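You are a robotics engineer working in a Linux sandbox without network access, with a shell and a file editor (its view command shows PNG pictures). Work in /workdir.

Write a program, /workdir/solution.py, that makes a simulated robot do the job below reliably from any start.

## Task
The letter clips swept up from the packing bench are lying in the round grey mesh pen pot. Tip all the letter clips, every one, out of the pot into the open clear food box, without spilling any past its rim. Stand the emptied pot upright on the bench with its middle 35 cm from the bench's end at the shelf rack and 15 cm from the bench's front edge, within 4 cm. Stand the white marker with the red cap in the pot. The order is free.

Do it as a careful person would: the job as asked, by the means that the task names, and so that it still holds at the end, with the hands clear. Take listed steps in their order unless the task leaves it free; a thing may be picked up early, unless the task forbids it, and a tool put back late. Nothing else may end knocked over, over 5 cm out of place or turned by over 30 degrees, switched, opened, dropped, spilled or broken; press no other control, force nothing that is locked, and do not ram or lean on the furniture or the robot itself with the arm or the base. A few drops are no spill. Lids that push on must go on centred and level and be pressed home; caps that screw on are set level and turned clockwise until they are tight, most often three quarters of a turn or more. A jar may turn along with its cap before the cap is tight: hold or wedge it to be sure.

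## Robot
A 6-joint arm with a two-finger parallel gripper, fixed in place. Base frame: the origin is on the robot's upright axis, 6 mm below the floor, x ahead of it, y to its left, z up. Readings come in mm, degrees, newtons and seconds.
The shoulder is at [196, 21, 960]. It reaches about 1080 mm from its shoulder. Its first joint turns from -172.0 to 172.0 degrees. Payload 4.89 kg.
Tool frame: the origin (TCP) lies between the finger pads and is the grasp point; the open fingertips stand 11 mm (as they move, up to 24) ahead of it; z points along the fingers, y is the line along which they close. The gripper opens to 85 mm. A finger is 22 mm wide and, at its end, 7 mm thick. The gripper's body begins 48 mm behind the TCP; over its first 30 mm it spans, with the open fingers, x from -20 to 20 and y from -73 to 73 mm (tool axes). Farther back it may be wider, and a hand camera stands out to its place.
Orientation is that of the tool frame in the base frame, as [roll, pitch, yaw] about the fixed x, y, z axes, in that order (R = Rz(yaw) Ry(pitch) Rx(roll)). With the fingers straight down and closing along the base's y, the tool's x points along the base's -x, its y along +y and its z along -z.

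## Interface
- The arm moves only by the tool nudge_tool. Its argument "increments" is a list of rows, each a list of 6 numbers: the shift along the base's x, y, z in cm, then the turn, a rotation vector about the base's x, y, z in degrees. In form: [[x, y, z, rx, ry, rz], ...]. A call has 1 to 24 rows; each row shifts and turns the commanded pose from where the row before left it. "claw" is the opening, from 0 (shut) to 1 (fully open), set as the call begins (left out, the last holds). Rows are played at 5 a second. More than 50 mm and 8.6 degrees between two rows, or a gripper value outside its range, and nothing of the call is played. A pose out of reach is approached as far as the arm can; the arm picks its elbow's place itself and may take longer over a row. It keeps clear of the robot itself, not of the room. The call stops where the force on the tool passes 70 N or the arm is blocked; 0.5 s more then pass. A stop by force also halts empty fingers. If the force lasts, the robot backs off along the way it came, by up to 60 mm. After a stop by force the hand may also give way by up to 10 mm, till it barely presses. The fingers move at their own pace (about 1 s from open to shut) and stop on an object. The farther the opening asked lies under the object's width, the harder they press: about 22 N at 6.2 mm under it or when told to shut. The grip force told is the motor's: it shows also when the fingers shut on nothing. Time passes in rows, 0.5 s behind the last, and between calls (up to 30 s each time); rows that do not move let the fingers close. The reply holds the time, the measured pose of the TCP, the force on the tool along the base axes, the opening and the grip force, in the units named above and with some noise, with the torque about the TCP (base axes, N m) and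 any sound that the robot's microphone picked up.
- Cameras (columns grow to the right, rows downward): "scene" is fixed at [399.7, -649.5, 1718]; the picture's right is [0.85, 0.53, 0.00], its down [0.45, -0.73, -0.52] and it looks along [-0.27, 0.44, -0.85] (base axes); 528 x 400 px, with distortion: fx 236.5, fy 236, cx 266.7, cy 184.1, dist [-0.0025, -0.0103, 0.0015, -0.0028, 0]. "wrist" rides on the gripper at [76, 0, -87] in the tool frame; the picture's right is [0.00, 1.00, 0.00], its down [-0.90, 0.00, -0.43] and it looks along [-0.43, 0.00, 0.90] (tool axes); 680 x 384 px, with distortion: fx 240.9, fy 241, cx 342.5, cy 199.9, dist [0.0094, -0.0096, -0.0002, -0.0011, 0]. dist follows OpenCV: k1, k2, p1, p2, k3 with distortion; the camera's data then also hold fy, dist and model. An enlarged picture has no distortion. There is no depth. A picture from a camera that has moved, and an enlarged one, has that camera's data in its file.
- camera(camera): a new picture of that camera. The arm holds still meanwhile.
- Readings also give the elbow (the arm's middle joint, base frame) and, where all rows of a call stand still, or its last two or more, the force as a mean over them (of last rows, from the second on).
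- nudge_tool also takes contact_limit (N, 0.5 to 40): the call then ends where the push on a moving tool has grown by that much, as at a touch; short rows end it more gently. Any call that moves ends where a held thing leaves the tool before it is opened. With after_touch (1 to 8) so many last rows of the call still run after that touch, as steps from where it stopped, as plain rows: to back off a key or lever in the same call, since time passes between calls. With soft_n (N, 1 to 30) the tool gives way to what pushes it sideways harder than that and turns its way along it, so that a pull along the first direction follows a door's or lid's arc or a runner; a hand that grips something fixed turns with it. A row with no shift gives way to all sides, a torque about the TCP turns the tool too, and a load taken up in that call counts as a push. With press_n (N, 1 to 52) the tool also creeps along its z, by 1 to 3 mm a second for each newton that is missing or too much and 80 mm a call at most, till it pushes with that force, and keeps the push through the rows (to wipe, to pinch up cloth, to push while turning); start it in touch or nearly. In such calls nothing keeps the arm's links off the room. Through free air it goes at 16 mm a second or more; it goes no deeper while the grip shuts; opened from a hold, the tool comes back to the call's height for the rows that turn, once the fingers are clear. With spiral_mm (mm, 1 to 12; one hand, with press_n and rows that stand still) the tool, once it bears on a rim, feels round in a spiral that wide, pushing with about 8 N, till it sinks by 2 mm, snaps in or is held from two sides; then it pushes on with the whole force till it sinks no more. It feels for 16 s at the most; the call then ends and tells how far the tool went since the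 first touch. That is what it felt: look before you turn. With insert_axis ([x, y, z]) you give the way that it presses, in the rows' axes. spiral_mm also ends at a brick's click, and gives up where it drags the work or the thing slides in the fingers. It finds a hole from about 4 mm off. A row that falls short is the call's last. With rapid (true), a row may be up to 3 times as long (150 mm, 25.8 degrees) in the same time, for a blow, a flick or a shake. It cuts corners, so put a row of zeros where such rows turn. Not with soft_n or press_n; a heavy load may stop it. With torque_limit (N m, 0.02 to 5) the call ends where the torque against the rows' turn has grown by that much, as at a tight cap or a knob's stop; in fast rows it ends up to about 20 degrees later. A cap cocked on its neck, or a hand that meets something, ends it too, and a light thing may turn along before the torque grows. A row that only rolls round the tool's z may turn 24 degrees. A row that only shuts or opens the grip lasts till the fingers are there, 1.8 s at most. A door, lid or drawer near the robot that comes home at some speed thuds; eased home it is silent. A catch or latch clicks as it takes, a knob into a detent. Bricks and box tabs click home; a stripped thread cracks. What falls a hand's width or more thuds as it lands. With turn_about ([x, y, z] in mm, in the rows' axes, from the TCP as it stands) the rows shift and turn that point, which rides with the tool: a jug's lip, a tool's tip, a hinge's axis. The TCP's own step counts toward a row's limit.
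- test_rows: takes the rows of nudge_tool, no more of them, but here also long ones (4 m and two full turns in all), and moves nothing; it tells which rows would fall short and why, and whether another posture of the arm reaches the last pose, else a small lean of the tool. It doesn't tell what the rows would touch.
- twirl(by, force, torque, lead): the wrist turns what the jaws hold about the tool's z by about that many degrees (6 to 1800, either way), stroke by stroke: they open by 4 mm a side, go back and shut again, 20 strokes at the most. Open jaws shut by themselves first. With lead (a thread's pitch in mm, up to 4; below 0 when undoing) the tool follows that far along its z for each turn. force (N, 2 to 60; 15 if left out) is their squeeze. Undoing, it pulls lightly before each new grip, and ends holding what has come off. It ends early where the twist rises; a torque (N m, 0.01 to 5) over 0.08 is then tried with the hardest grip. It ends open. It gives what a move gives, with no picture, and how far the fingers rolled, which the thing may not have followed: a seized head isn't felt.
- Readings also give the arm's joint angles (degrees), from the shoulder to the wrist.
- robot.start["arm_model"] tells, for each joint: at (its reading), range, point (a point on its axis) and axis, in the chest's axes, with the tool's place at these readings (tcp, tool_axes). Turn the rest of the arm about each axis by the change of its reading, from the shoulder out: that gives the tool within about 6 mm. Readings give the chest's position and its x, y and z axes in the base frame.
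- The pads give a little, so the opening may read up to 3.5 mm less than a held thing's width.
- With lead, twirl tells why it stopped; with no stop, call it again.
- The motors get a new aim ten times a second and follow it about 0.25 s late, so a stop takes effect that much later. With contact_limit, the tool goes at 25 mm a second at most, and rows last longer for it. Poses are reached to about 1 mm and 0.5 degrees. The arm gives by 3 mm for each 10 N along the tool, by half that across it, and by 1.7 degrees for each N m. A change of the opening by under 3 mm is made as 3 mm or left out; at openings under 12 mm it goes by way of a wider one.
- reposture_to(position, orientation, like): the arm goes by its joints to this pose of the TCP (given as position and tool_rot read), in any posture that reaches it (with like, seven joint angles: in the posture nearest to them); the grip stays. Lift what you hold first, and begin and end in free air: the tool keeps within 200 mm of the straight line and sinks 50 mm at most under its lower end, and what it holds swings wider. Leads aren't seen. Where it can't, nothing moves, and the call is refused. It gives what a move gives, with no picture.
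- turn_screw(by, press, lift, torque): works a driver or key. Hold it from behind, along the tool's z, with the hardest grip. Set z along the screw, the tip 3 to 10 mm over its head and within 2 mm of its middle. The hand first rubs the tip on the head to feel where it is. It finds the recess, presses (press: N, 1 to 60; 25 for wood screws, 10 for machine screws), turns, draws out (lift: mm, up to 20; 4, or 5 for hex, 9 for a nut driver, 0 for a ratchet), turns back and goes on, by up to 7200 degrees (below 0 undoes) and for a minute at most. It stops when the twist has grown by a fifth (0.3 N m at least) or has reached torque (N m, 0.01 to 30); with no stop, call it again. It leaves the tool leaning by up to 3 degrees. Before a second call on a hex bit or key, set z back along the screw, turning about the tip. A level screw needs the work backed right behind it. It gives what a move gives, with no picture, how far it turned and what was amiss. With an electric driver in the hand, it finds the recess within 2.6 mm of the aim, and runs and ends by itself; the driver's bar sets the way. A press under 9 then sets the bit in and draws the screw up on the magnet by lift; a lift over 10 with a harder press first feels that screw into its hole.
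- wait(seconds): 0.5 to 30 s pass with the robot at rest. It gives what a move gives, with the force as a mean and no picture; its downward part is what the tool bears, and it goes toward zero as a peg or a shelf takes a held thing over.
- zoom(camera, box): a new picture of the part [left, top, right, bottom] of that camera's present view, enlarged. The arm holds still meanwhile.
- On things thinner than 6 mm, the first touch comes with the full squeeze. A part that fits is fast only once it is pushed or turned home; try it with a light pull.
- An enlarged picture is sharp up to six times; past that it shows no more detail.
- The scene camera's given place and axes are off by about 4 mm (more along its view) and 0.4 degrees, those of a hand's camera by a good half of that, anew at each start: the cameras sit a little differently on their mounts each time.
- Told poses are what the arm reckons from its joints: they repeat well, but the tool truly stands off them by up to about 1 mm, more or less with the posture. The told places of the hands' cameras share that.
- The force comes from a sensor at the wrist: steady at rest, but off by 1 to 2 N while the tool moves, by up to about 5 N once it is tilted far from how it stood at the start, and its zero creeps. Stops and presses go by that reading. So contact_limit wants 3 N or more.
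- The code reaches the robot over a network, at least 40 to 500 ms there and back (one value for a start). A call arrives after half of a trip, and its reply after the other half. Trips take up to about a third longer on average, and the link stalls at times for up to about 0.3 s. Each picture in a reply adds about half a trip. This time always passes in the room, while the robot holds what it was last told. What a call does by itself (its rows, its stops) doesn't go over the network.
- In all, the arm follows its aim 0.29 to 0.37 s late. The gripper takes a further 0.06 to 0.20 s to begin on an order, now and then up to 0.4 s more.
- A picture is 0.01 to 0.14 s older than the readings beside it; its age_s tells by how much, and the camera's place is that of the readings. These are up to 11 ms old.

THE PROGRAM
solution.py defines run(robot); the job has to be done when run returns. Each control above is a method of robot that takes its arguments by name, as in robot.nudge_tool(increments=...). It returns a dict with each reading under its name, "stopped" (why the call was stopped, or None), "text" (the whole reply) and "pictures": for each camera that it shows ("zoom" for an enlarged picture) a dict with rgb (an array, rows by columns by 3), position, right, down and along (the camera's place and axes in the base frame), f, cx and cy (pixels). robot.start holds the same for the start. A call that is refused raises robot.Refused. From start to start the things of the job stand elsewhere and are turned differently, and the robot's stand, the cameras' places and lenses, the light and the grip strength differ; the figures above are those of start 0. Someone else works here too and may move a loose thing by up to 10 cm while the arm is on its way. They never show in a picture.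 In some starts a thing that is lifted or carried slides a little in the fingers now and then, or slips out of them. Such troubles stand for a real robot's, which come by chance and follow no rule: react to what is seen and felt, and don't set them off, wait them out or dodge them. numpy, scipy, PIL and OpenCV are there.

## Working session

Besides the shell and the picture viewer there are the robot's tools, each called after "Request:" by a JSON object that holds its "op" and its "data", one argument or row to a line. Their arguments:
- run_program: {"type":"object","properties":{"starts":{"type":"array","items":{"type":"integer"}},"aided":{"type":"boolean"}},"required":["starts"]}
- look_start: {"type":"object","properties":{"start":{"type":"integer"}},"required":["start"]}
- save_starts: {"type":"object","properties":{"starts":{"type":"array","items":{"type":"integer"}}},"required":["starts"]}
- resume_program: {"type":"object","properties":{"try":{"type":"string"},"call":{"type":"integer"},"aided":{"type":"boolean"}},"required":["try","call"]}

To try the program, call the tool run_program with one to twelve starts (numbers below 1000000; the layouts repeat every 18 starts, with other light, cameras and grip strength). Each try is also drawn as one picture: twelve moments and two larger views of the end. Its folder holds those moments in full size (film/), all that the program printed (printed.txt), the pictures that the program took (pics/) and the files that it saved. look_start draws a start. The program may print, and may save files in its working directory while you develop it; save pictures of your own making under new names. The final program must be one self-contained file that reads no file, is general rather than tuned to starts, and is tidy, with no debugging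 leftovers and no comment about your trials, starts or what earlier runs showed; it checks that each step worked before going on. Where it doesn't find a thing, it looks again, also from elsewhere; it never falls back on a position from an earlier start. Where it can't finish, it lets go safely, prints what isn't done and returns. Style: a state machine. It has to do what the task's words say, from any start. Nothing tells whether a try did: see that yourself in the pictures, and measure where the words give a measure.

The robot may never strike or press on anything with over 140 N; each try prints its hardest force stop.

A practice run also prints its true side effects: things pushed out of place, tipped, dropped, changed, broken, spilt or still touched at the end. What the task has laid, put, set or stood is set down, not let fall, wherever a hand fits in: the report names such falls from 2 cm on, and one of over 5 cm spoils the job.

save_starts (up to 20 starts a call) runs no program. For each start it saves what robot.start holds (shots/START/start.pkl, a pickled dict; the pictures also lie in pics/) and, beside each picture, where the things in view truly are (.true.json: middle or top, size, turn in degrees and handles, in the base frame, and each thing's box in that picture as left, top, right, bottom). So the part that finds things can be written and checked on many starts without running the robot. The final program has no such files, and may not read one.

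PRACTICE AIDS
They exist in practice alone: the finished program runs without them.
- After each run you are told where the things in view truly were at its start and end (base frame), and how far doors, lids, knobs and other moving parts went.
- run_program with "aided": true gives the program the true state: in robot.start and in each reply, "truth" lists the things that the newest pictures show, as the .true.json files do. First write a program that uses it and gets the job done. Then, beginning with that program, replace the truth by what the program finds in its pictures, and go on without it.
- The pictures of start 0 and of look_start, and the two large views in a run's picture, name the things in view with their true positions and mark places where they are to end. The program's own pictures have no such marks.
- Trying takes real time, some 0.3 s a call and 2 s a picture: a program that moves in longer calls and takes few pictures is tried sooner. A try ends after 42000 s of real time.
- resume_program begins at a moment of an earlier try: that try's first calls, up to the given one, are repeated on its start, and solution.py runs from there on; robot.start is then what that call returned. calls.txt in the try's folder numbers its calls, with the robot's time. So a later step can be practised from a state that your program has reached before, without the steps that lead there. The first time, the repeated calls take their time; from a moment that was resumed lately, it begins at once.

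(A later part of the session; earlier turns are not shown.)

```bash
cd /workdir && cat build.sh && wc -l src/*.py && cat src/a_vision.py
```

```text
#!/bin/bash
cd /workdir; cat src/a_vision.py src/b_hand.py src/c_job.py "$@" > solution.py; python3 -c "import ast;ast.parse(open('solution.py').read())"; wc -l solution.py
  407 src/a_vision.py
  152 src/b_hand.py
  370 src/c_job.py
   48 src/dev_tail.py
  977 total
"""Tip the letter clips into the food box, stand the pot at its place, stand the marker in it.

Lengths are in mm and angles in degrees, in the robot's base frame. The file has three
parts: seeing (outline models fitted to wrist pictures), moving (the Hand), and the
state machine that does the job (the Job).
"""
from collections import Counter, namedtuple
from contextlib import suppress
from itertools import product

import cv2
import numpy as np
from scipy.spatial.transform import Rotation

POT_RADIUS, POT_HEIGHT, POT_FLOOR, POT_BAND = 40.0, 98.0, 4.0, 10.0
BOX_LENGTH, BOX_WIDTH, BOX_HEIGHT, BOX_CORNER, BOX_FLANGE = 162.0, 90.0, 61.0, 25.0, 6.0
MARKER_LENGTH, MARKER_RADIUS, CAP_LENGTH = 134.0, 9.0, 44.0
GOAL_FROM_FRONT, GOAL_FROM_END, GOAL_TOLERANCE = 150.0, 350.0, 40.0
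WORK_DEPTH, WORK_LENGTH = 560, 1250  # the part of the bench that is searched
USUAL_BENCH_HEIGHT = 908.0  # only where looking and feeling for the top begin

UP = np.array([0.0, 0.0, 1.0])

# A thing: the middle of its foot, and its axis tilted from upright toward the azimuth.
Place = namedtuple("Place", "foot azimuth tilt")
# The tool: its camera side faces the azimuth, and its fingers lean from straight down that way.
Pose = namedtuple("Pose", "tcp azimuth lean")


# ---------------------------------------------------------------- geometry

def heading(azimuth):
    return np.array([np.cos(np.radians(azimuth)), np.sin(np.radians(azimuth)), 0.0])


def bearing(vector):
    return np.degrees(np.arctan2(vector[1], vector[0]))


def unwrap(angle, near, period=360.0):
    """The equivalent of an angle that lies closest to another."""
    return near + (angle - near + period / 2) % period - period / 2


def apart(a, b):
    """Distance of two points as seen from above."""
    return float(np.hypot(*(a - b)[:2]))


def axes(azimuth, tilt):
    return Rotation.from_euler("ZY", [azimuth, tilt], degrees=True).as_matrix()


def tool_axes(azimuth, lean):
    return axes(azimuth, -lean) * [1, -1, -1]


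def to_base(place, points):
    return place.foot + np.asarray(points, float) @ axes(place.azimuth, place.tilt).T


def placed(anchor, point, azimuth, tilt):
    """The place of a thing that has its own anchor point at the given point."""
    return Place(point - axes(azimuth, tilt) @ anchor, azimuth, tilt)


def shifted(pose, shift):
    return pose._replace(tcp=pose.tcp + shift)


def raised(pose, height):
    return shifted(pose, height * UP)


def backed(pose, distance):
    return shifted(pose, -distance * tool_axes(pose.azimuth, pose.lean)[:, 2])


def circle(radius, height, count=32):
    angle = np.linspace(0, 2 * np.pi, count, endpoint=False)
    return np.c_[radius * np.cos(angle), radius * np.sin(angle), np.full(count, height)]


def cylinder(radius, height):
    return np.r_[circle(radius, 0), circle(radius, height)]


def span(reach, step):
    count = int(reach / step)
    return step * np.arange(-count, count + 1)


def box_rim():
    """Evenly spread points on the middle line of the box's flange."""
    x, y = BOX_LENGTH / 2 - BOX_CORNER, BOX_WIDTH / 2 - BOX_CORNER
    r = BOX_CORNER - BOX_FLANGE / 2
    quarter = np.array([(x + r, y * t) for t in (0.3, 0.9)]
                       + [(x, y) + r * heading(a)[:2] for a in (28, 62)]
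                       + [(x * t, y + r) for t in (0.92, 0.66, 0.4, 0.13)])
    half = np.r_[quarter, quarter[::-1] * [-1, 1]]
    return np.c_[np.r_[half, -half], np.full(2 * len(half), BOX_HEIGHT - 1)]


# ---------------------------------------------------------------- seeing

class View:
    """A wrist picture as maps of log colour ratios, which shadows and colour casts hardly change.

    The wood is yellower than the pot, the box, the marker's barrel and the floor.
    Parts hidden by the hand or its load read NaN.
    """

    def __init__(self, picture, tcp, tool, mount):
        lens = np.array([[picture["f"], 0, picture["cx"]],
                         [0, picture.get("fy", picture["f"]), picture["cy"]], [0, 0, 1]])
        rgb = cv2.undistort(np.ascontiguousarray(picture["rgb"]), lens,
                            np.asarray(picture.get("dist", np.zeros(5)), float))
        red, green, blue = cv2.split(np.log(cv2.GaussianBlur(np.float32(rgb), (0, 0), 0.8) + 8))
        self.yellow = 0.6 * red + 0.4 * green - blue
        self.red = red - green
        self.light = (red + green + blue) / 3
        self.focal = picture["f"]
        self.tcp, self.tool = tcp, tool
        self.eye = picture["position"] + tool @ mount
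        self.matrix = lens @ np.array([picture["right"], picture["down"], picture["along"]])

    def project(self, origins, offsets):
        """Pixels (as complex numbers) and pixels per mm, for each origin and each offset."""
        a = np.float32((np.atleast_2d(origins) - self.eye) @ self.matrix.T)
        b = np.float32(np.atleast_2d(offsets) @ self.matrix.T)
        nearness = 1 / np.maximum(a[:, 2:] + b[:, 2], 5)
        pixels = (a[:, :1] + 1j * a[:, 1:2]) + (b[:, 0] + 1j * b[:, 1])
        return pixels * nearness, self.focal * nearness

    def silhouette(self, points):
        pixels = self.project(np.zeros(3), points)[0][0]
        hull = cv2.convexHull(np.int32(np.round(np.c_[pixels.real, pixels.imag])))
        return cv2.fillConvexPoly(np.zeros(self.light.shape, np.uint8), hull, 1) > 0

    def hide(self, points):
        self.blank(self.silhouette(points))

    def blank(self, mask):
        for layer in (self.yellow, self.red, self.light):
            layer[mask] = np.nan

    def keep_to(self, bench):
        """Blank what lies beyond the bench's edges, and count yellowness from that of its wood."""
        rows, columns = np.indices(self.light.shape)
        rays = np.dstack([columns, rows, np.ones_like(rows)]) @ np.linalg.inv(self.matrix).T
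        hits = self.eye + rays * (self.eye[2] - bench.foot[2]) / np.maximum(-rays[..., 2:], 1e-3)
        depth, past_end, _ = np.moveaxis((hits - bench.foot) @ axes(bench.azimuth, 0), -1, 0)
        self.blank((depth < 4) | (past_end > -4))
        self.yellow -= np.nanmedian(self.yellow[(depth < WORK_DEPTH) & (past_end > -WORK_LENGTH)])

    def at(self, layer, origins, offsets):
        return sample(layer, self.project(origins, offsets)[0])

    def across(self, origins, loop, reach, least=2.5):
        """Pixels just inside, on and just outside a closed curve; reach in mm, least in pixels."""
        pixels, scale = self.project(origins, loop)
        normal = 1j * (np.roll(pixels, 1, axis=1) - np.roll(pixels, -1, axis=1))
        outward = np.sign((normal * np.conj(pixels - pixels.mean(axis=1, keepdims=True))).real)
        normal *= outward * np.maximum(reach * scale, least) / (np.abs(normal) + 1e-6)
        return pixels - normal, pixels, pixels + normal


def sample(layer, pixels):
    return cv2.remap(layer, np.float32(pixels.real), np.float32(pixels.imag), cv2.INTER_LINEAR,
                     borderMode=cv2.BORDER_CONSTANT, borderValue=np.nan)


def support(contrast, unit):
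    """Mean evidence (-1 to 1) of each row, counting less where part of it is out of view."""
    seen = np.isfinite(contrast)
    evidence = np.where(seen, contrast / (np.abs(contrast) + unit), 0)
    return evidence.sum(axis=1) / np.sqrt(np.maximum(seen.sum(axis=1), 1) * contrast.shape[1])


def pot_score(view, feet, turn):
    """A thin grey ring above a grey disc."""
    rim = circle(POT_RADIUS - 0.7, POT_HEIGHT - 2.5) @ turn.T
    inner, on, outer = (sample(view.yellow, p) for p in view.across(feet, rim, 4))
    ring = support(np.minimum(inner, outer) - on, 0.04) + support(outer - on, 0.04)
    floor = circle(POT_RADIUS + 0.5, POT_FLOOR) @ turn.T
    inner, _, outer = (sample(view.yellow, p) for p in view.across(feet, floor, 3, 2))
    return (ring + support(outer - inner, 0.04)) / 3


def lying_pot_score(view, feet, turn):
    """The ring and the disc, joined by mesh that is greyer than the wood but less so than they are."""
    side = np.cross(turn[:, 2], feet - view.eye)
    side /= np.linalg.norm(side, axis=1, keepdims=True)
    line = np.outer(np.linspace(2 * POT_BAND, POT_HEIGHT - 2 * POT_BAND, 8), turn[:, 2])
    bands = np.outer([POT_BAND / 2, POT_HEIGHT - POT_BAND / 2] * 4, turn[:, 2]) + POT_RADIUS * UP
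    steps = [view.at(view.yellow, feet + (POT_RADIUS + 5) * outward, line)
             - view.at(view.yellow, feet + (POT_RADIUS - 3) * outward, line) for outward in (side, -side)]
    steps.append(view.at(view.yellow, feet, line) - view.at(view.yellow, feet, bands))
    mesh = np.min([support(step, 0.04) for step in steps], axis=0)
    return 0.7 * pot_score(view, feet, turn) + 0.3 * mesh


def box_score(view, feet, turn):
    """A faint grey line all round the rim, with bare wood outside and slightly greyed wood inside."""
    rim = box_rim() @ turn.T
    pixels = view.across(feet, rim, 5)
    inner, on, outer = (sample(view.yellow, p) for p in pixels)
    shade = sample(view.light, pixels[0]) - sample(view.light, pixels[2])
    clear = np.exp(-(shade / 0.3) ** 2 - ((outer - on) / 0.3) ** 2)
    line = support(clear * (np.minimum(inner, outer) - on), 0.01) + support(clear * (outer - on), 0.02)
    inside = view.at(view.yellow, feet, rim * [0.7, 0.7, 1])
    outside = view.at(view.yellow, feet, rim * [1.25, 1.25, 0.5])
    tints = support(0.045 - np.abs(inside + 0.075), 0.015) + support(0.06 - np.abs(outside - 0.02), 0.015)
    return (3 * line + tints) / 8


def marker_score(view, feet, turn):
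    """A red cap on an evenly white barrel with a red band at its tail."""
    axis, side = turn[:, 2], turn[:, 1] * MARKER_RADIUS
    skin = turn[:, 0] * 0.83 * MARKER_RADIUS
    joint = MARKER_LENGTH - CAP_LENGTH

    def on(layer, heights):
        line = np.outer(heights, axis) + skin
        return view.at(layer, feet, np.r_[line - 0.55 * side, line + 0.55 * side])

    def stands_out(layer, heights):
        line = np.outer(heights, axis)
        return on(layer, heights) - view.at(layer, feet, np.r_[line - 1.5 * side, line + 1.5 * side])

    cap, barrel = np.linspace(joint + 4, joint + 36, 4), np.linspace(joint - 8, 22, 4)
    white = on(view.red, barrel)
    band = support(on(view.red, [9]) - on(view.red, [22]), 0.15)
    colours = np.minimum(support(on(view.red, cap) - white, 0.4), band)
    ends = (on(view.red, [12, joint + 2, MARKER_LENGTH - 4])
            - on(view.red, [16, joint - 2, MARKER_LENGTH + 2]))
    shape = (support(stands_out(view.red, cap), 0.4) + support(ends, 0.4)
             + support(-stands_out(view.yellow, barrel), 0.06)) / 3
    return (colours + shape - np.ptp(np.nan_to_num(white), axis=1)) / 2


def held_pot_score(view, feet, turn):
    """From close by: the rim's outline, and the wood showing through the mesh between two bands."""
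    total = 0
    for radius, height, sign in ((POT_RADIUS, POT_HEIGHT - 1, 1), (POT_RADIUS - 1, POT_BAND, 1),
                                 (POT_RADIUS - 1, POT_HEIGHT - POT_BAND, -1)):
        inner, _, outer = view.across(feet, circle(radius, height, 96) @ turn.T, 0, 1.5)
        for layer, unit in ((view.yellow, 0.08), (view.light, 0.3)):
            step = sign * (sample(layer, outer) - sample(layer, inner))
            total = total + support(step.reshape(len(step), -1, 4).mean(axis=2), unit) / 6
    return total


def best_place(view, score, points, azimuths, tilts, anchor=(0, 0, 0)):
    """Best match among all places that put the thing's anchor point at one of the points."""
    best = (-np.inf, None)
    for azimuth, tilt in product(azimuths, tilts):
        turn = axes(azimuth, tilt)
        for feet in np.array_split(points - turn @ anchor, len(points) // 4000 + 1):
            scores = score(view, feet, turn)
            if scores.max() > best[0]:
                best = (float(scores.max()), Place(feet[scores.argmax()], azimuth, tilt))
    return best


def around(point, reach, step):
    return point + np.array(list(product(span(reach, step), span(reach, step), [0])))


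# How a thing shows while it rests on the bench. Its middle lies so far along its own axis and
# rests so high above the bench; its outline is a rectangle's half sides and a border round that.
Model = namedtuple("Model", "score enough azimuths tilt middle rest outline")
STANDING_POT = Model(pot_score, 0.36, [0], 0, 0, 0, (0, 0, POT_RADIUS))
LYING_POT = Model(lying_pot_score, 0.34, range(0, 360, 8), 90, POT_HEIGHT / 2, POT_RADIUS,
                  (POT_HEIGHT / 2, POT_RADIUS, 0))
BOX = Model(box_score, 0.36, range(0, 180, 5), 0, 0, 0,
            (BOX_LENGTH / 2 - BOX_CORNER, BOX_WIDTH / 2 - BOX_CORNER, BOX_CORNER))
LYING_MARKER = Model(marker_score, 0.43, range(0, 360, 8), -90, MARKER_LENGTH / 2,
                     MARKER_RADIUS, (MARKER_LENGTH / 2, MARKER_RADIUS, 0))
MODELS = {"pot": (STANDING_POT, LYING_POT), "box": (BOX,), "marker": (LYING_MARKER,)}


class Sighting(namedtuple("Sighting", "score place model")):
    """A thing on the bench as one picture shows it."""

    @property
    def sure(self):
        return self.score >= self.model.enough

    @property
    def spot(self):
        """The point of the bench under its middle."""
        return to_base(self.place, self.model.middle * UP) - self.model.rest * UP

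    def gap(self, points):
        """How far points lie outside its outline, as seen from above."""
        *half_sides, border = self.model.outline
        local = np.abs((points - self.spot) @ axes(self.place.azimuth, 0))[..., :2]
        return np.linalg.norm(np.maximum(local - half_sides, 0), axis=-1) - border


def match(view, model, spots):
    """The best match of a model at or near the given spots of the bench."""
    points = spots + model.rest * UP
    anchor = model.middle * UP
    score, place = best_place(view, model.score, points, model.azimuths, [model.tilt], anchor)
    for step in (2.0, 1.0, 0.4):
        turns = span(3 * step, step) if len(model.azimuths) > 1 else np.zeros(1)
        score, place = best_place(view, model.score, around(to_base(place, anchor), 3 * step, step),
                                  place.azimuth + turns, [model.tilt], anchor)
    return Sighting(score, place, model)


def match_held(view, score, place, pinch, play):
    """Score and place of a held thing that may have swung about its pinch point and slid.

    The play tells how far it can have slid along each of its own axes.
    """
    grid = np.array(list(product(span(1, 1 / 4), span(1, 1 / 2), span(1, 1 / 8)))) * play
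    for scale, turn in ((1, 2.0), (0.3, 0.5)):
        points = to_base(place, pinch + scale * grid)
        value, place = best_place(view, score, points, [place.azimuth],
                                  place.tilt + span(10 * turn, turn), pinch)
    return value, place


def match_edge(views, origin, azimuths, distances, stretch):
    """Score, inward azimuth and distance from the origin of the best straight border of the wood."""
    best = (-np.inf, None, None)
    for azimuth in azimuths:
        inward = heading(azimuth)
        lines = origin + np.outer(distances, inward)
        points = np.outer(stretch, heading(azimuth + 90))
        steps = [view.at(view.yellow, lines, points + depth * inward)
                 - view.at(view.yellow, lines, points - depth * inward)
                 for view in views for depth in (5, 15)]
        scores = support(np.hstack(steps), 0.06)
        if scores.max() > best[0]:
            best = (float(scores.max()), azimuth, distances[scores.argmax()])
    return best


def match_bench(views, height):
    """The bench's front corner at the rack, with x toward its back and y away from it; or None."""
    front_score, azimuth, distance = match_edge(views, height * UP, span(25, 0.25),
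                                                np.arange(250, 750, 2.0), np.arange(-700, 300, 20))
    on_front = height * UP + distance * heading(azimuth)
    end_score, _, distance = match_edge(views, on_front, [azimuth - 90],
                                        np.arange(-900, -100, 1.0), np.arange(10, 400, 10))
    if min(front_score, end_score) < 0.25:
        return None
    return Place(on_front + distance * heading(azimuth - 90), azimuth, 0)


def mount_error(views, opening):
    """Where the camera truly sits against its told place (tool axes), from the open finger pads."""
    outline = np.array([(-9.5, z) for z in range(-12, 9, 3)] + [(x, 11) for x in np.arange(-6.5, 6, 2)]
                       + [(12.5, z) for z in range(3, -13, -3)])

    def score(shifts):
        total = 0
        for view, side in product(views, (-1, 1)):
            pad = np.insert(outline, 1, side * opening / 2, axis=1) @ view.tool.T
            inner, _, outer = view.across(view.tcp - shifts @ view.tool.T, pad, 0, 1.2)
            step = sample(view.light, outer) - sample(view.light, inner)
            total = total + support(step[:, 1:-1], 0.5)
        return total

    shift = np.zeros(3)
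    for reach, step in ((10, 0.8), (1, 0.2)):
        shifts = shift + np.array(list(product(span(reach, step), repeat=3)))
        shift = shifts[score(shifts).argmax()]
    return shift


def solid_area(mask, width):
    """Pixels of a mask that lie in patches at least so many pixels wide."""
    return int(cv2.morphologyEx(np.uint8(mask), cv2.MORPH_OPEN, np.ones((width, width))).sum())


def shows_clips_in_pot(view, pot):
    """Whether a broad patch inside the upturned pot is much darker than its rim or its floor."""
    rim = np.nanmedian(view.at(view.light, np.zeros(3), to_base(pot, circle(POT_RADIUS - 2, POT_HEIGHT - 2))))
    floor = np.nanmedian(view.light[view.silhouette(to_base(pot, circle(POT_RADIUS - 10, POT_FLOOR)))])
    between_pads = view.silhouette(to_base(pot, cylinder(POT_RADIUS - 5, POT_HEIGHT) * [1, 0.75, 1]))
    return solid_area(between_pads & (view.light < max(rim - 1.1, floor - 0.5)), 15) > 0


def black_beside_box(view, box):
    """Pixels in black patches on the bench round the box."""
    walls = view.silhouette(to_base(box, np.r_[box_rim(), box_rim() * [1, 1, 0]]))
    beside = view.silhouette(to_base(box, circle(160, 0))) & ~walls
    return solid_area(beside & (view.light < np.nanmedian(view.light[beside]) - 1.0), 7)


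def shows_cap_over_pot(view, pot):
    mouth = view.silhouette(to_base(pot, cylinder(POT_RADIUS + 12, 40) + POT_HEIGHT * UP))
    return solid_area(mouth & (view.red > np.nanmedian(view.red[mouth]) + 0.5), 3) > 40


def hand_parts(opening):
    """Corners of blocks that enclose the fingers, knuckles and palm, in the tool frame."""
    half, tip = opening / 2, 13 if opening > 75 else 25
    yield list(product((-22, 22), (-60, 60), (-70, -44)))
    for s in (-1, 1):
        yield list(product((-12, 12), (s * (half - 1), s * (half + 14)), (-35, tip)))
        yield list(product((-20, 20), (s * (half - 1), s * (half + 32)), (-60, tip - 46)))
```

```bash
cd /workdir && cat src/b_hand.py && cat src/dev_tail.py
```

```text
# ---------------------------------------------------------------- moving

CAMERA = np.array([76.0, 0.0, -87.0])  # in the tool frame
SHUT_FINGERTIP = 24.0

# How a thing is held: the height on its axis that is pinched, the point of the tool that does
# it, the claw settings, how it shows in the hand, and the height of the TCP for carrying it.
Hold = namedtuple("Hold", "name radius length pinch pad wide tight score enough play level")
POT_HOLD = Hold("pot", POT_RADIUS, POT_HEIGHT, pinch=79, pad=(0, 0, 0), wide=1.0, tight=0.7,
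                score=held_pot_score, enough=0.2, play=(6, 2, 12), level=170)
MARKER_HOLD = Hold("marker", MARKER_RADIUS, MARKER_LENGTH, pinch=110, pad=(-4, 0, 17), wide=0.5,
                   tight=0.0, score=marker_score, enough=0.35, play=(1, 2, 12), level=245)
EMPTY_LEVEL = 200


class Setback(Exception):
    """A step went wrong in a way that another attempt may mend."""


class Load:
    """A thing between the fingers, which is upright when the tool has a certain lean."""

    def __init__(self, hold, upright_lean):
        self.hold, self.upright_lean = hold, upright_lean
        self.tcp = hold.pinch * UP - tool_axes(0, upright_lean) @ hold.pad  # in the thing's axes

    def pose(self, place):
        return Pose(to_base(place, self.tcp), place.azimuth, self.upright_lean - place.tilt)

    def place(self, pose):
        return placed(self.tcp, pose.tcp, pose.azimuth, self.upright_lean - pose.lean)

    def hull(self, pose, margin=0):
        body = cylinder(self.hold.radius + margin, self.hold.length + 2 * margin)
        return to_base(self.place(pose), body - margin * UP)

    def follow(self, view, pose):
        """Take account of any sliding in the fingers, then blank the thing out of the view."""
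        hold = self.hold
        score, place = match_held(view, hold.score, self.place(pose), hold.pinch * UP, hold.play)
        if score >= hold.enough:
            self.tcp = (pose.tcp - place.foot) @ axes(place.azimuth, place.tilt)
            self.upright_lean = pose.lean + place.tilt
        view.hide(self.hull(pose, 4))


def within_reach(point):
    """A point drawn in toward the robot's axis where a hanging hand would not get that far out."""
    reach = 920 - 0.57 * (point[2] - USUAL_BENCH_HEIGHT)
    return np.r_[point[:2] * min(1, reach / np.hypot(*point[:2])), point[2]]


def wrist_azimuth(azimuth, point):
    """The nearest azimuth that the last joint can give the tool above a point."""
    middle = bearing(point) + 168
    return float(np.clip(unwrap(azimuth, middle), middle - 172, middle + 172))


class Hand:
    """The arm, its gripper and its camera. A move that goes wrong raises a Setback."""

    def __init__(self, robot):
        self.robot = robot
        self.mount = np.zeros(3)
        self.load = None
        self.taken_at = None
        self.note(robot.start)

    def note(self, reply):
        self.opening = reply["grip_width"]
        self.tool = Rotation.from_euler("xyz", reply["tool_rot"], degrees=True).as_matrix()
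        joints = reply["joint angles"]
        azimuth = unwrap(bearing(self.tool[:, 1]) + 90, joints[0] + 180 - joints[-1])
        lean = np.degrees(np.arctan2(self.tool[:, 2] @ heading(azimuth), -self.tool[2, 2]))
        self.pose = Pose(np.array(reply["position"], float), azimuth, lean)

    def shoot(self):
        return self.robot.camera(camera="wrist")["pictures"]["wrist"], self.pose.tcp, self.tool

    def view(self, shot):
        view = View(*shot, self.mount)
        for part in hand_parts(self.opening):
            view.hide(view.tcp + part @ view.tool.T)
        return view

    def rows(self, way, step, turn):
        rows, tool = [], self.tool
        here = np.hstack(self.pose)
        for there in map(np.hstack, way):
            change = there - here
            count = max(np.linalg.norm(change[:3]) / step, np.linalg.norm(change[3:]) / turn, 1)
            for point in np.linspace(here, there, int(np.ceil(count)) + 1)[1:]:
                turned = tool_axes(*point[3:])
                twist = Rotation.from_matrix(turned @ tool.T).as_rotvec(degrees=True)
                rows.append(np.r_[(point - here)[:3] / 10, twist].tolist())
                here, tool = point, turned
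        return rows

    def reaches(self, way):
        return "would fall short" not in self.robot.test_rows(increments=self.rows(way, 1000, 40))["text"]

    def play(self, rows, **options):
        """Play rows; tells whether a touch ended them."""
        for first in range(0, len(rows), 24):
            reply = self.robot.nudge_tool(increments=rows[first:first + 24], **options)
            self.note(reply)
            stopped = reply["stopped"] or ""
            if self.load and ("left the tool" in stopped or not self.spans(self.load.hold)):
                name, self.load = self.load.hold.name, None
                raise Setback(f"the {name} slipped out of the fingers")
            if "contact_limit" in options and "force" in stopped:
                return True
            if stopped or "out of reach" in reply["text"]:
                raise Setback(stopped or "a pose was out of reach")
        return False

    def move(self, *way, step=35, turn=7, **options):
        self.play(self.rows(way, step, turn), **options)

    def touches(self, *way, step=3):
        """Move gently; tells whether the tool met something on the way."""
        return self.play(self.rows(way, step, 3), contact_limit=4.5)

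    def route(self, goal, bench_height):
        """A way to a pose over the things on the bench; wide swings are made with hanging fingers."""
        level = bench_height + (self.load.hold.level if self.load else EMPTY_LEVEL)
        way = [pose._replace(tcp=within_reach(np.r_[pose.tcp[:2], max(level, pose.tcp[2])]))
               for pose in (self.pose, goal)]
        if abs(goal.azimuth - self.pose.azimuth) > 40:
            way[1:1] = [pose._replace(lean=min(pose.lean, 5)) for pose in way]
        return way + [goal]

    def set_claw(self, claw):
        self.play([[0.0] * 6] * 5, claw=claw)

    def spans(self, hold):
        return abs(self.opening - 2 * hold.radius) < 10

    def grip(self, load):
        self.set_claw(load.hold.tight)
        if not self.spans(load.hold):
            raise Setback(f"the fingers missed the {load.hold.name}")
        self.load, self.taken_at = load, self.pose

    def release(self):
        """Open just far enough, and draw the fingers straight back."""
        claw = self.load.hold.wide if self.load else min(1.0, self.opening / 85 + 0.35)
        self.load = None
        self.set_claw(claw)
        self.move(backed(self.pose, 60), step=15)


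# ---- dev logging
import pickle as _pk, sys as _sys
np.set_printoptions(precision=1, suppress=True, linewidth=200)
_f = open('log.txt', 'w'); _L = []
def _p(*a): print(*a, file=_f, flush=True)
def _fmt(x):
    if isinstance(x, Sighting): return f'{x.model.score.__name__[:-6]} {x.score:.2f} {x.spot} az{x.place.azimuth:.0f}'
    if isinstance(x, Pose): return f'{x.tcp} {x.azimuth:.0f} {x.lean:.0f}'
    if isinstance(x, (View, list)): return '.'
    if isinstance(x, np.ndarray) and x.size > 6: return '.'
    if isinstance(x, tuple): return '(' + ' '.join(map(_fmt, x)) + ')'
    if isinstance(x, float): return f'{x:.2f}'
    return getattr(x, '__name__', str(x))
def _wrap(c, n, pre=False):
    o = getattr(c, n)
    def w(s, *a, **k):
        if pre: _p('==', n)
        r = o(s, *a, **k)
        if not pre: _p('  ', n, *map(_fmt, a), '->', _fmt(r))
        return r
    w.__name__ = n; setattr(c, n, w)
for _n in 'survey feel_bench take_pot pour place_pot take_marker stand_marker inspect recover let_go'.split(): _wrap(Job, _n, True)
for _n in 'confirm free_spot'.split(): _wrap(Job, _n)
def _g(n):
    o = globals()[n]
    def w(*a, **k):
        r = o(*a, **k); _p('    ', n, _fmt(r)); return r
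    globals()[n] = w
for _n in 'match match_bench mount_error solid_area'.split(): _g(_n)
_on = Hand.note
def _note(s, r):
    _on(s, r); _p(f"  t{r['time_s']}", _fmt(s.pose), 'w', s.opening, 'F', r['contact_force'], (r.get('stopped') or '')[:90], r.get('heard') or '')
Hand.note = _note
_os = Hand.shoot
def _shoot(s):
    r = _os(s); _p('   pic', len(_L)); _L.append(dict(shot=r, opening=s.opening, mount=s.mount)); _pk.dump(_L, open('shots.pkl', 'wb')); return r
Hand.shoot = _shoot
_of = Load.follow
def _follow(s, v, p):
    sc = match_held(v, s.hold.score, s.place(p), s.hold.pinch * UP, s.hold.play)[0]
    _of(s, v, p); _p(f'     follow {sc:.2f}', s.tcp, f'{s.upright_lean:.1f}')
Load.follow = _follow
_or = Job.report
def _report(s):
    _or(s); print('goal', s.goal)
Job.report = _report
```

```bash
cd /workdir && cat src/c_job.py
```

```text
# ---------------------------------------------------------------- the job

SURVEY_POSES = [Pose(np.array([x, y, USUAL_BENCH_HEIGHT + 420]), 180, 0)
                for x, y in ((560, -380), (600, -80), (560, 200))]
SEARCH_POSES = [Pose(np.array([x, y, USUAL_BENCH_HEIGHT + 300]), azimuth, 10)
                for x, y, azimuth in ((620, 150, 120), (720, -80, 90), (620, -350, 90))]
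# Choices in order of preference. A side is the tool's azimuth against the bearing from the robot.
POT_GRIP_SIDES = np.array([35, 325, 55, 305, 80, 280])
POUR_SIDES = np.array([208, 118, 298])
MARKER_STAND_SIDES = np.array([148, 120, 210, 95])
POT_GRIP_LEANS = (60, 75)
MARKER_GRIP_LEANS = (35, 22, 10)
# The pot's tilt, and its lip's distance before the box's middle and height over the box's rim.
POUR_STAGES = ((60, 75, 120), (65, 60, 54), (78, 42, 33), (90, 42, 12), (95, 42, 4), (112, 42, 4),
               (126, 42, 4))
STEEPEST_LEAN = 74
ATTEMPTS = 8


class Impasse(Exception):
    """The job can't be finished."""


class Job:
    """The state machine. Each state is a method that returns the next one."""

    def __init__(self, robot):
        self.hand = Hand(robot)
        self.bench = None
        self.shots = []
        self.seen = {}
        self.height_felt = False
        self.emptied = self.spilled = self.pot_placed = self.marker_stood = False

    def run(self):
        state, visits = self.survey, Counter()
        while state:
            visits[state] += 1
            try:
                if visits[state] > ATTEMPTS:
                    raise Impasse(f"too many attempts at {state.__name__}")
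                state = state()
            except (Setback, self.hand.robot.Refused) as trouble:
                print(f"Setback in {state.__name__}: {trouble}")
                state = self.recover
            except Impasse as reason:
                print(f"Giving up: {reason}")
                state = self.let_go
        self.report()

    def next_step(self):
        if not self.height_felt:
            return self.feel_bench if self.bench else self.survey
        if self.hand.load is None:
            if not (self.emptied and self.pot_placed):
                return self.take_pot
            return self.take_marker if "marker" in self.seen else self.inspect
        if self.hand.load.hold is MARKER_HOLD:
            return self.stand_marker
        return self.place_pot if self.emptied else self.pour

    def report(self):
        steps = {"tipping the clips into the box": self.emptied and not self.spilled,
                 "standing the pot at its place": self.pot_placed,
                 "standing the marker in the pot": self.marker_stood}
        undone = [step for step, done in steps.items() if not done]
        print("Not done: " + "; ".join(undone) if undone else "The job is done.")

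    # ------------------------------------------------------------ states

    def survey(self):
        """Find the bench's edges and the things on it; a second round looks from elsewhere."""
        for pose in SEARCH_POSES if self.shots else SURVEY_POSES:
            self.travel(pose)
            self.shots.append(self.hand.shoot())
        self.read_survey(USUAL_BENCH_HEIGHT)
        return self.next_step()

    def feel_bench(self):
        """Find the bench's height by touch and the camera's seat by the fingers; measure anew."""
        hand = self.hand
        above = Pose(self.free_spot(110, 80) + (SHUT_FINGERTIP + 30) * UP, 180, 0)
        self.travel(above)
        views = [View(*shot, np.zeros(3)) for shot in self.shots + [hand.shoot()]]
        hand.mount = mount_error(views, hand.opening)
        hand.set_claw(0.0)
        if not hand.touches(raised(above, -65)):
            raise Impasse("the bench's top can't be felt")
        height = hand.pose.tcp[2] - SHUT_FINGERTIP
        hand.move(raised(above, 20))
        hand.set_claw(1.0)
        self.read_survey(height)
        self.height_felt = True
        self.known("box")
        return self.next_step()

    def take_pot(self):
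        """Grip the pot under its rim from the side, so that its mouth stays free, and lift it."""
        hand = self.hand
        spot = self.known("pot").spot
        azimuth = bearing(spot) + POT_GRIP_SIDES[0]
        self.travel(Pose(within_reach(spot + 220 * UP - 60 * heading(azimuth)), azimuth, 20))
        pot = self.find("pot", self.look())
        if pot.model is STANDING_POT:
            azimuths = bearing(pot.spot) + POT_GRIP_SIDES
        else:
            azimuths = [wrist_azimuth(pot.place.azimuth, pot.spot)]
        tcp = to_base(pot.place, POT_HOLD.pinch * UP)
        poses = [Pose(tcp, azimuth, lean - pot.place.tilt) for lean, azimuth in product(POT_GRIP_LEANS, azimuths)]
        before, grip, _ = self.first_in_reach([backed(pose, 75), pose, raised(pose, 20)] for pose in poses)
        self.travel(before)
        shift = self.confirm("pot", self.look())
        if hand.touches(shifted(before, shift), shifted(grip, shift), step=8):
            raise Setback("the fingers met something on their way round the pot")
        self.pot_placed = False
        self.pick_up(Load(POT_HOLD, grip.lean + pot.place.tilt))
        return self.next_step()

    def pour(self):
        """Tip the pot along the box with its lip low over it, and see that it comes out empty."""
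        hand = self.hand
        azimuths = bearing(self.known("box").spot) + POUR_SIDES
        lookout, *_ = self.pouring_way(azimuths)
        self.travel(lookout)
        before = self.look()
        box = self.find("box", before)
        fitting, *way = self.pouring_way([lookout.azimuth, *azimuths])
        if apart(fitting.tcp, lookout.tcp) > 25:
            raise Setback("the box has moved")
        hand.move(way[0])
        self.confirm("box", self.look())
        hand.move(*way[1:3])
        hand.move(*way[3:], turn=2)
        self.emptied = not self.clips_in_pot()
        if not self.emptied:
            hand.move(*[raised(way[-1], 12), way[-1]] * 4)
            self.emptied = not self.clips_in_pot()
        hand.move(*[raised(pose, 8) for pose in way[::-1]], lookout)
        after = self.look()
        self.spilled |= black_beside_box(after, box.place) > black_beside_box(before, box.place) + 150
        return self.next_step()

    def place_pot(self):
        """Right the pot just above its place, set it down, and see that it stands there."""
        hand = self.hand
        spot = self.free_spot(POT_RADIUS + 22, GOAL_TOLERANCE - 12)
        azimuths = bearing(spot) + POT_GRIP_SIDES
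        azimuths[:2] = sorted(azimuths[:2], key=lambda azimuth: abs(azimuth - hand.pose.azimuth))
        way = self.first_in_reach(self.righting_way(spot, azimuth) for azimuth in azimuths)
        self.travel(way[0])
        hand.move(*way[1:], turn=5)
        self.look()
        place = Place(spot, way[0].azimuth, 0)
        self.set_down(place, 14)
        self.seen["pot"] = Sighting(0, place, STANDING_POT)
        self.check_pot(self.look())
        return self.next_step()

    def take_marker(self):
        """Pinch the marker's cap with the fingers leaning toward its tail, and lift it."""
        hand = self.hand
        marker = self.known("marker")
        azimuth = wrist_azimuth(marker.place.azimuth, marker.spot)
        self.travel(Pose(within_reach(marker.spot + 130 * UP - 60 * heading(azimuth)), azimuth, 10))
        marker = self.find("marker", self.look())
        pinch = MARKER_HOLD.pinch * UP
        place = placed(pinch, to_base(marker.place, pinch),
                       wrist_azimuth(marker.place.azimuth, marker.spot), -90)
        poses = [Load(MARKER_HOLD, lean - 90).pose(place) for lean in MARKER_GRIP_LEANS]
        above, grip = self.first_in_reach([raised(pose, 30), pose] for pose in poses)
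        hand.move(above, claw=MARKER_HOLD.wide)
        grip = shifted(grip, self.confirm("marker", self.look()))
        hand.touches(raised(grip, 25), raised(grip, -10))
        if hand.pose.tcp[2] > grip.tcp[2] + 4:
            raise Setback("the fingers met something above the bench")
        hand.move(raised(hand.pose, 4))
        self.pick_up(Load(MARKER_HOLD, grip.lean - 90))
        return self.next_step()

    def stand_marker(self):
        """Turn the marker upright over the pot, and lower it till it stands on the pot's floor."""
        spot = self.known("pot").spot
        self.travel(Pose(spot + MARKER_HOLD.level * UP, bearing(spot) + MARKER_STAND_SIDES[0], -20))
        spot = self.find("pot", self.look()).spot
        poses = [self.hand.load.pose(Place(spot, azimuth, 0)) for azimuth in bearing(spot) + MARKER_STAND_SIDES]
        above, _ = self.first_in_reach([raised(pose, POT_HEIGHT + 24), pose] for pose in poses)
        self.travel(above)
        self.confirm("pot", self.look())
        self.set_down(Place(spot + POT_FLOOR * UP, above.azimuth, 0), POT_HEIGHT + 15)
        return self.inspect

    def inspect(self):
        """From well above, see that the pot stands at its place with the red cap over its rim."""
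        self.travel(Pose(within_reach(self.known("pot").spot + 260 * UP), 180, 10))
        view = self.look()
        pot = self.check_pot(view)
        spots = self.near(pot)
        lies_beside = self.sight("marker", [view], spots[pot.gap(spots) > MARKER_RADIUS])
        self.marker_stood = shows_cap_over_pot(view, pot.place) and not lies_beside
        if not self.pot_placed:
            return self.take_pot
        return None if self.marker_stood else self.take_marker

    def recover(self):
        """Let things come to rest, and draw empty fingers out from among them."""
        hand = self.hand
        hand.robot.wait(seconds=2)
        if hand.load is None and hand.pose.tcp[2] < self.height + POT_HEIGHT + SHUT_FINGERTIP:
            hand.release()
        return self.next_step()

    def let_go(self):
        """Set a load down where it was taken or, failing that, on what is under it."""
        hand = self.hand
        steps = [lambda: self.travel(raised(hand.taken_at, 20)),
                 lambda: hand.touches(raised(hand.pose, self.height - hand.pose.tcp[2])),
                 hand.release] if hand.load else []
        for step in steps + [lambda: hand.move(hand.route(hand.pose, self.height)[0])]:
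            with suppress(Setback, hand.robot.Refused):
                step()

    # ------------------------------------------------------------ where things are

    @property
    def height(self):
        return self.bench.foot[2] if self.bench else USUAL_BENCH_HEIGHT

    @property
    def goal(self):
        return to_base(self.bench, [GOAL_FROM_FRONT, -GOAL_FROM_END, 0])

    def whole_bench(self):
        return to_base(self.bench, list(product(range(10, WORK_DEPTH, 5), range(-WORK_LENGTH, -30, 5), [0])))

    def read_survey(self, height):
        views = [self.hand.view(shot) for shot in self.shots]
        self.bench = match_bench(views, height)
        if self.bench is None:
            raise Setback("the bench's edges don't show")
        for view in views:
            view.keep_to(self.bench)
        self.seen.clear()
        for name in MODELS:
            self.sight(name, views, self.whole_bench())

    def sight(self, name, views, spots):
        """Note where the views show a thing; tells whether they do."""
        for model in MODELS[name]:
            best = max((match(view, model, spots) for view in views), key=lambda found: found.score)
            if best.score >= model.enough:
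                self.seen[name] = best
                return True
        return False

    def near(self, sighting):
        return around(np.r_[sighting.spot[:2], self.height], 130, 4)

    def find(self, name, view):
        """A thing as the view shows it near its noted place."""
        if not self.sight(name, [view], self.near(self.seen.pop(name))):
            raise Setback(f"the {name} is not where it was")
        return self.seen[name]

    def known(self, name):
        """A thing as last noted; one that has been lost is searched for all over the bench."""
        poses = SURVEY_POSES + SEARCH_POSES
        while name not in self.seen:
            if not poses:
                raise Impasse(f"the {name} is nowhere to be seen on the bench")
            poses.sort(key=lambda pose: -apart(pose.tcp, self.hand.pose.tcp))
            self.travel(poses.pop())
            self.sight(name, [self.look()], self.whole_bench())
        return self.seen[name]

    def confirm(self, name, view):
        """Check by a close view, which may show only part of a thing, that it has stayed put.

        Gives the small shift that fits its noted place to this view.
        """
        noted = self.seen[name]
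        _, place, model = noted
        score, fitted = best_place(view, model.score, around(place.foot, 3, 0.5),
                                   place.azimuth + span(2, 1), [place.tilt])
        if score < max(0.7 * model.enough, match(view, model, self.near(noted)).score - 0.08):
            self.find(name, view)
            raise Setback(f"the {name} has moved")
        return fitted.foot - place.foot

    def check_pot(self, view):
        pot = self.find("pot", view)
        self.pot_placed = pot.model is STANDING_POT and apart(pot.spot, self.goal) < GOAL_TOLERANCE - 6
        return pot

    def look(self):
        """A view of the bench; it also brings the place of a load in the hand up to date."""
        view = self.hand.view(self.hand.shoot())
        if self.hand.load:
            self.hand.load.follow(view, self.hand.pose)
        view.keep_to(self.bench)
        return view

    def clips_in_pot(self):
        hand = self.hand
        return shows_clips_in_pot(hand.view(hand.shoot()), hand.load.place(hand.pose))

    def free_spot(self, clearance, leeway):
        """The spot within the leeway of the goal that best keeps its distance from other things."""
        spots = around(self.goal, leeway, 4)
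        off = np.linalg.norm(spots - self.goal, axis=1)
        crowding = sum(np.maximum(clearance - thing.gap(spots), 0) for thing in self.seen.values())
        return spots[np.where(off <= leeway, off + 5 * crowding, np.inf).argmin()]

    # ------------------------------------------------------------ ways

    def travel(self, pose):
        options = {} if self.hand.load else {"claw": 1.0}
        self.hand.move(*self.hand.route(pose, self.height), **options)

    def first_in_reach(self, ways):
        for way in ways:
            if self.hand.reaches(self.hand.route(way[0], self.height) + way[1:]):
                return way
        raise Impasse("the arm can't reach where it has to go")

    def pick_up(self, load):
        self.hand.grip(load)
        del self.seen[load.hold.name]
        self.hand.move(raised(self.hand.pose, 20), step=10)

    def set_down(self, place, from_height):
        """Lower the load till it bears on something, which must be at about the place's height."""
        hand = self.hand
        standing = hand.load.pose(place)
        touched = hand.touches(raised(standing, from_height), raised(standing, -20))
        if not touched or abs(hand.pose.tcp[2] - standing.tcp[2]) > 15:
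            raise Setback(f"the {hand.load.hold.name} didn't come to stand where it should")
        hand.release()

    def pouring_way(self, azimuths):
        """A pose that overlooks the box, then the poses that tip the pot over it."""
        box, load = self.seen["box"], self.hand.load
        rim = box.spot + BOX_HEIGHT * UP

        def tipped(azimuth, tilt, back, above):
            lip = rim - back * heading(azimuth) + above * UP
            pose = load.pose(placed([POT_RADIUS, 0, POT_HEIGHT], lip, azimuth, tilt))
            camera = pose.tcp + tool_axes(azimuth, pose.lean) @ CAMERA
            return raised(pose, max(0, rim[2] + 22 - camera[2]))

        def way(azimuth):
            return [tipped(azimuth, min(tilt, load.upright_lean + STEEPEST_LEAN), back, above)
                    for tilt, back, above in POUR_STAGES]

        return self.first_in_reach(way(unwrap(box.place.azimuth, azimuth, 180) + skew)
                                   for skew in (0, 12, -12) for azimuth in azimuths)

    def righting_way(self, spot, azimuth):
        """Poses that right the pot over a spot, low down unless it would sweep the box there."""
        load = self.hand.load
        way = [load.pose(placed(POT_HEIGHT / 2 * UP, spot, azimuth, tilt)) for tilt in (50, 35, 20, 0)]
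        hulls = [load.hull(pose) for pose in way]
        free = self.seen["box"].gap(np.vstack(hulls)).min() > 10
        floor = self.height + 15 + (0 if free else BOX_HEIGHT)
        return [raised(pose, floor - hull[:, 2].min()) for pose, hull in zip(way, hulls)]


def run(robot):
    Job(robot).run()
```

```bash
cd /workdir && ls runs && sed -n 84,95p runs/008_start10/calls.txt | cut -c1-200; cat lg.sh
```

```text
002_start0
003_start0
004_start0
005_start0
005_start1
005_start2
005_start3
006_start0
006_start1
006_start10
006_start11
006_start12
006_start2
006_start4
006_start5
006_start6
006_start7
006_start8
006_start9
007_start10
008_start10
008_start3
009_start10
009_start13
009_start14
009_start15
009_start16
009_start17
010_start10
011_start10
012_start13
012_start14
012_start15
012_start16
012_start17
012_start18
012_start19
012_start20
012_start22
012_start23
012_start24
012_start25
013_start17
84 151.8 s camera
85 155.4 s nudge_tool
86 155.4 s camera
87 156.3 s test_rows
88 161.2 s nudge_tool
89 163.2 s wait
90 165.6 s nudge_tool
91 167.1 s nudge_tool
92 172.6 s nudge_tool
93 172.7 s camera
94 178.3 s nudge_tool
95 180.7 s nudge_tool
#!/bin/bash
# compact log without motion lines
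grep -v '^  t' /workdir/runs/$1/log.txt | sed -n "/== ${2:-take_pot}/,\$p" | tr '\n' ';' | tr -s ' ' | sed 's/;==/\n==/g'; echo
```

Request:
{"op": "resume_program", "data": {
  "try": "008_start10",
  "call": 89
}}

```text
start 10: the program ran to its end; ended at 323 s after 64 calls; force stops 0; side effects: none; picture: runs/014_start10/film.png
truly, at the start (base frame, mm): pen pot middle [539.0, -391.0, 950.0], turned -145.0 degrees; food box middle [584.0, -209.0, 931.0], turned -39.0 degrees; letter clip middle [541.0, -392.0, 936.0], turned -145.0 degrees; packing bench top [917.0, -338.0, 901.0], turned -92.0 degrees; marker pen middle [896.0, -57.0, 910.0], turned -2.0 degrees; clip tail middle [538.0, -389.0, 942.0], turned to -0.0 degrees (shut 0.0, open 22.0)
truly, at the end (base frame, mm): pen pot middle [667.0, 116.0, 950.0], turned -69.0 degrees; food box middle [584.0, -209.0, 931.0], turned -39.0 degrees; letter clip middle [601.0, -228.0, 912.0], turned 102.0 degrees; letter clip middle [563.0, -174.0, 926.0], turned 44.0 degrees; letter clip middle [540.0, -170.0, 922.0], turned -44.0 degrees; packing bench top [917.0, -338.0, 901.0], turned -92.0 degrees; marker pen middle [665.0, 118.0, 965.0], turned 70.0 degrees; marker cap middle [666.0, 119.0, 1017.0], turned 70.0 degrees; cleaning cloth middle [916.0, 262.0, 913.0], its own corners [[840.0, 332.0, 904.0], [836.0, 318.0, 910.0], [829.0, 320.0, 915.0], [849.0, 332.0, 922.0]], 28% lying open; clip tail middle [567.0, -179.0, 926.0], turned to -0.0 degrees (shut 0.0, open 22.0); clip tail middle [541.0, -177.0, 923.0], turned to -0.0 degrees (shut 0.0, open 22.0); top drawer middle [768.0, 107.0, 771.0], slid to 0.0 (shut 0.0, open 475.0); clip tail middle [597.0, -229.0,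 907.0], turned to -0.0 degrees (shut 0.0, open 22.0)
truly, parts that move: clip tail turns from 0 (shut) to 22 (open) degrees: -0 at the start, -0 to -0 on the way, -0 at the end; top drawer slides from 0 (shut) to 475 (open) mm: 0 at the start, 0 to 0 on the way, 0 at the end; second drawer slides from 0 (shut) to 475 (open) mm: 0 at the start, 0 to 0 on the way, 0 at the end; kitchen scale tare button slides from 0 (shut) to 2 (open) mm: -0 at the start, -0 to -0 on the way, -0 at the end; clip tail turns from 0 (shut) to 22 (open) degrees: -0 at the start, -0 to -0 on the way, -0 at the end; clip tail turns from 0 (shut) to 22 (open) degrees: -0 at the start, -0 to -0 on the way, -0 at the end; clip tail turns from 0 (shut) to 22 (open) degrees: -0 at the start, -0 to -0 on the way, -0 at the end
The job is done.
goal [669.9 118.6 900.6]
```

```bash
cd /workdir && ./lg.sh 014_start10 survey
```

```text
== survey; pic 0; pic 1; pic 2; match_bench ([530.7 468.8 908. ] -2.00 0); match pot 0.23 [ 980.9 -422.1 908. ] az0; match pot 0.23 [ 883. -550.7 908. ] az0; match pot 0.22 [ 932.5 -620.1 908. ] az0; match lying_pot 0.39 [733.1 160.6 908. ] az43; match lying_pot 0.46 [734.1 164. 908. ] az43; match lying_pot 0.40 [733.7 166.4 908. ] az41; match box 0.38 [ 578.5 -213.3 908. ] az141; match box 0.40 [ 577.5 -207.3 908. ] az141; match box 0.36 [ 576.3 -201.9 908. ] az140; match marker 0.22 [ 803.8 -506.3 908. ] az286; match marker 0.55 [883.7 -66.4 908. ] az89; match marker 0.29 [ 813.7 -569.4 908. ] az97
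== feel_bench; free_spot 110 80 -> [608.4 65.7 908. ]; pic 3; mount_error [-3.4 1.2 2.8]; match_bench ([530.7 473. 900.6] -1.75 0); match pot 0.23 [ 989.6 -421.8 900.6] az0; match pot 0.22 [ 889.9 -554.4 900.6] az0; match pot 0.20 [ 998.6 -478.4 900.6] az0; match lying_pot 0.39 [739.2 167.6 900.6] az43; match lying_pot 0.47 [739.8 168.6 900.6] az43; match lying_pot 0.42 [739.8 167.8 900.6] az41; match box 0.45 [ 582.9 -210.4 900.6] az141; match box 0.43 [ 582.9 -208.6 900.6] az141; match box 0.40 [ 580.4 -204.8 900.6] az140; match marker 0.21 [ 810.3 -507. 900.6] az286; match marker 0.55 [890.5 -65.2 900.6] az89; match marker 0.29 [ 820.4 -575.4 900.6] az96
== take_pot; pic 4; match pot 0.16 [718.2 163. 900.6] az0; match lying_pot 0.46 [739.2 169.2 900.6] az42; pic 5; match lying_pot 0.28 [738.8 173.2 900.6] az223; confirm pot . -> [0.5 0.5 0. ]
== pour; pic 6; follow 0.34 [-3. 0.7 79. ] 75.0; match box 0.40 [ 584.5 -209. 900.6] az140; pic 7; follow 0.33 [-3. 0.7 79.4] 75.0; match box 0.42 [ 581.9 -206.4 900.6] az140; confirm box . -> [-2.5 2.5 0. ]; pic 8; solid_area 0; pic 9; follow 0.35 [-6.7 0.4 80.3] 76.5; solid_area 0; solid_area 0
== place_pot; free_spot 62.00 28.00 -> [669.9 118.6 900.6]; pic 10; follow 0.29 [-7.3 0.4 79.5] 79.0; pic 11; match pot 0.71 [667.9 117.6 900.6] az0
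== take_marker; pic 12; match marker 0.72 [893.5 -63.6 900.6] az89; pic 13; match marker 0.70 [894.5 -64. 900.6] az89; confirm marker . -> [ 1. -0.5 0. ]
== stand_marker; pic 14; follow 0.54 [ 16.8 0.3 120.3] -52.0; match pot 0.57 [667.9 114.8 900.6] az0; pic 15; follow 0.54 [ 18.1 -0.4 120.2] -52.5; match pot 0.37 [668.3 115.4 900.6] az0; confirm pot . -> [0.5 0.5 0. ]
== inspect; pic 16; match pot 0.47 [667.3 115.8 900.6] az0; match marker 0.14 [726.7 156.2 900.6] az51; solid_area 285;
```

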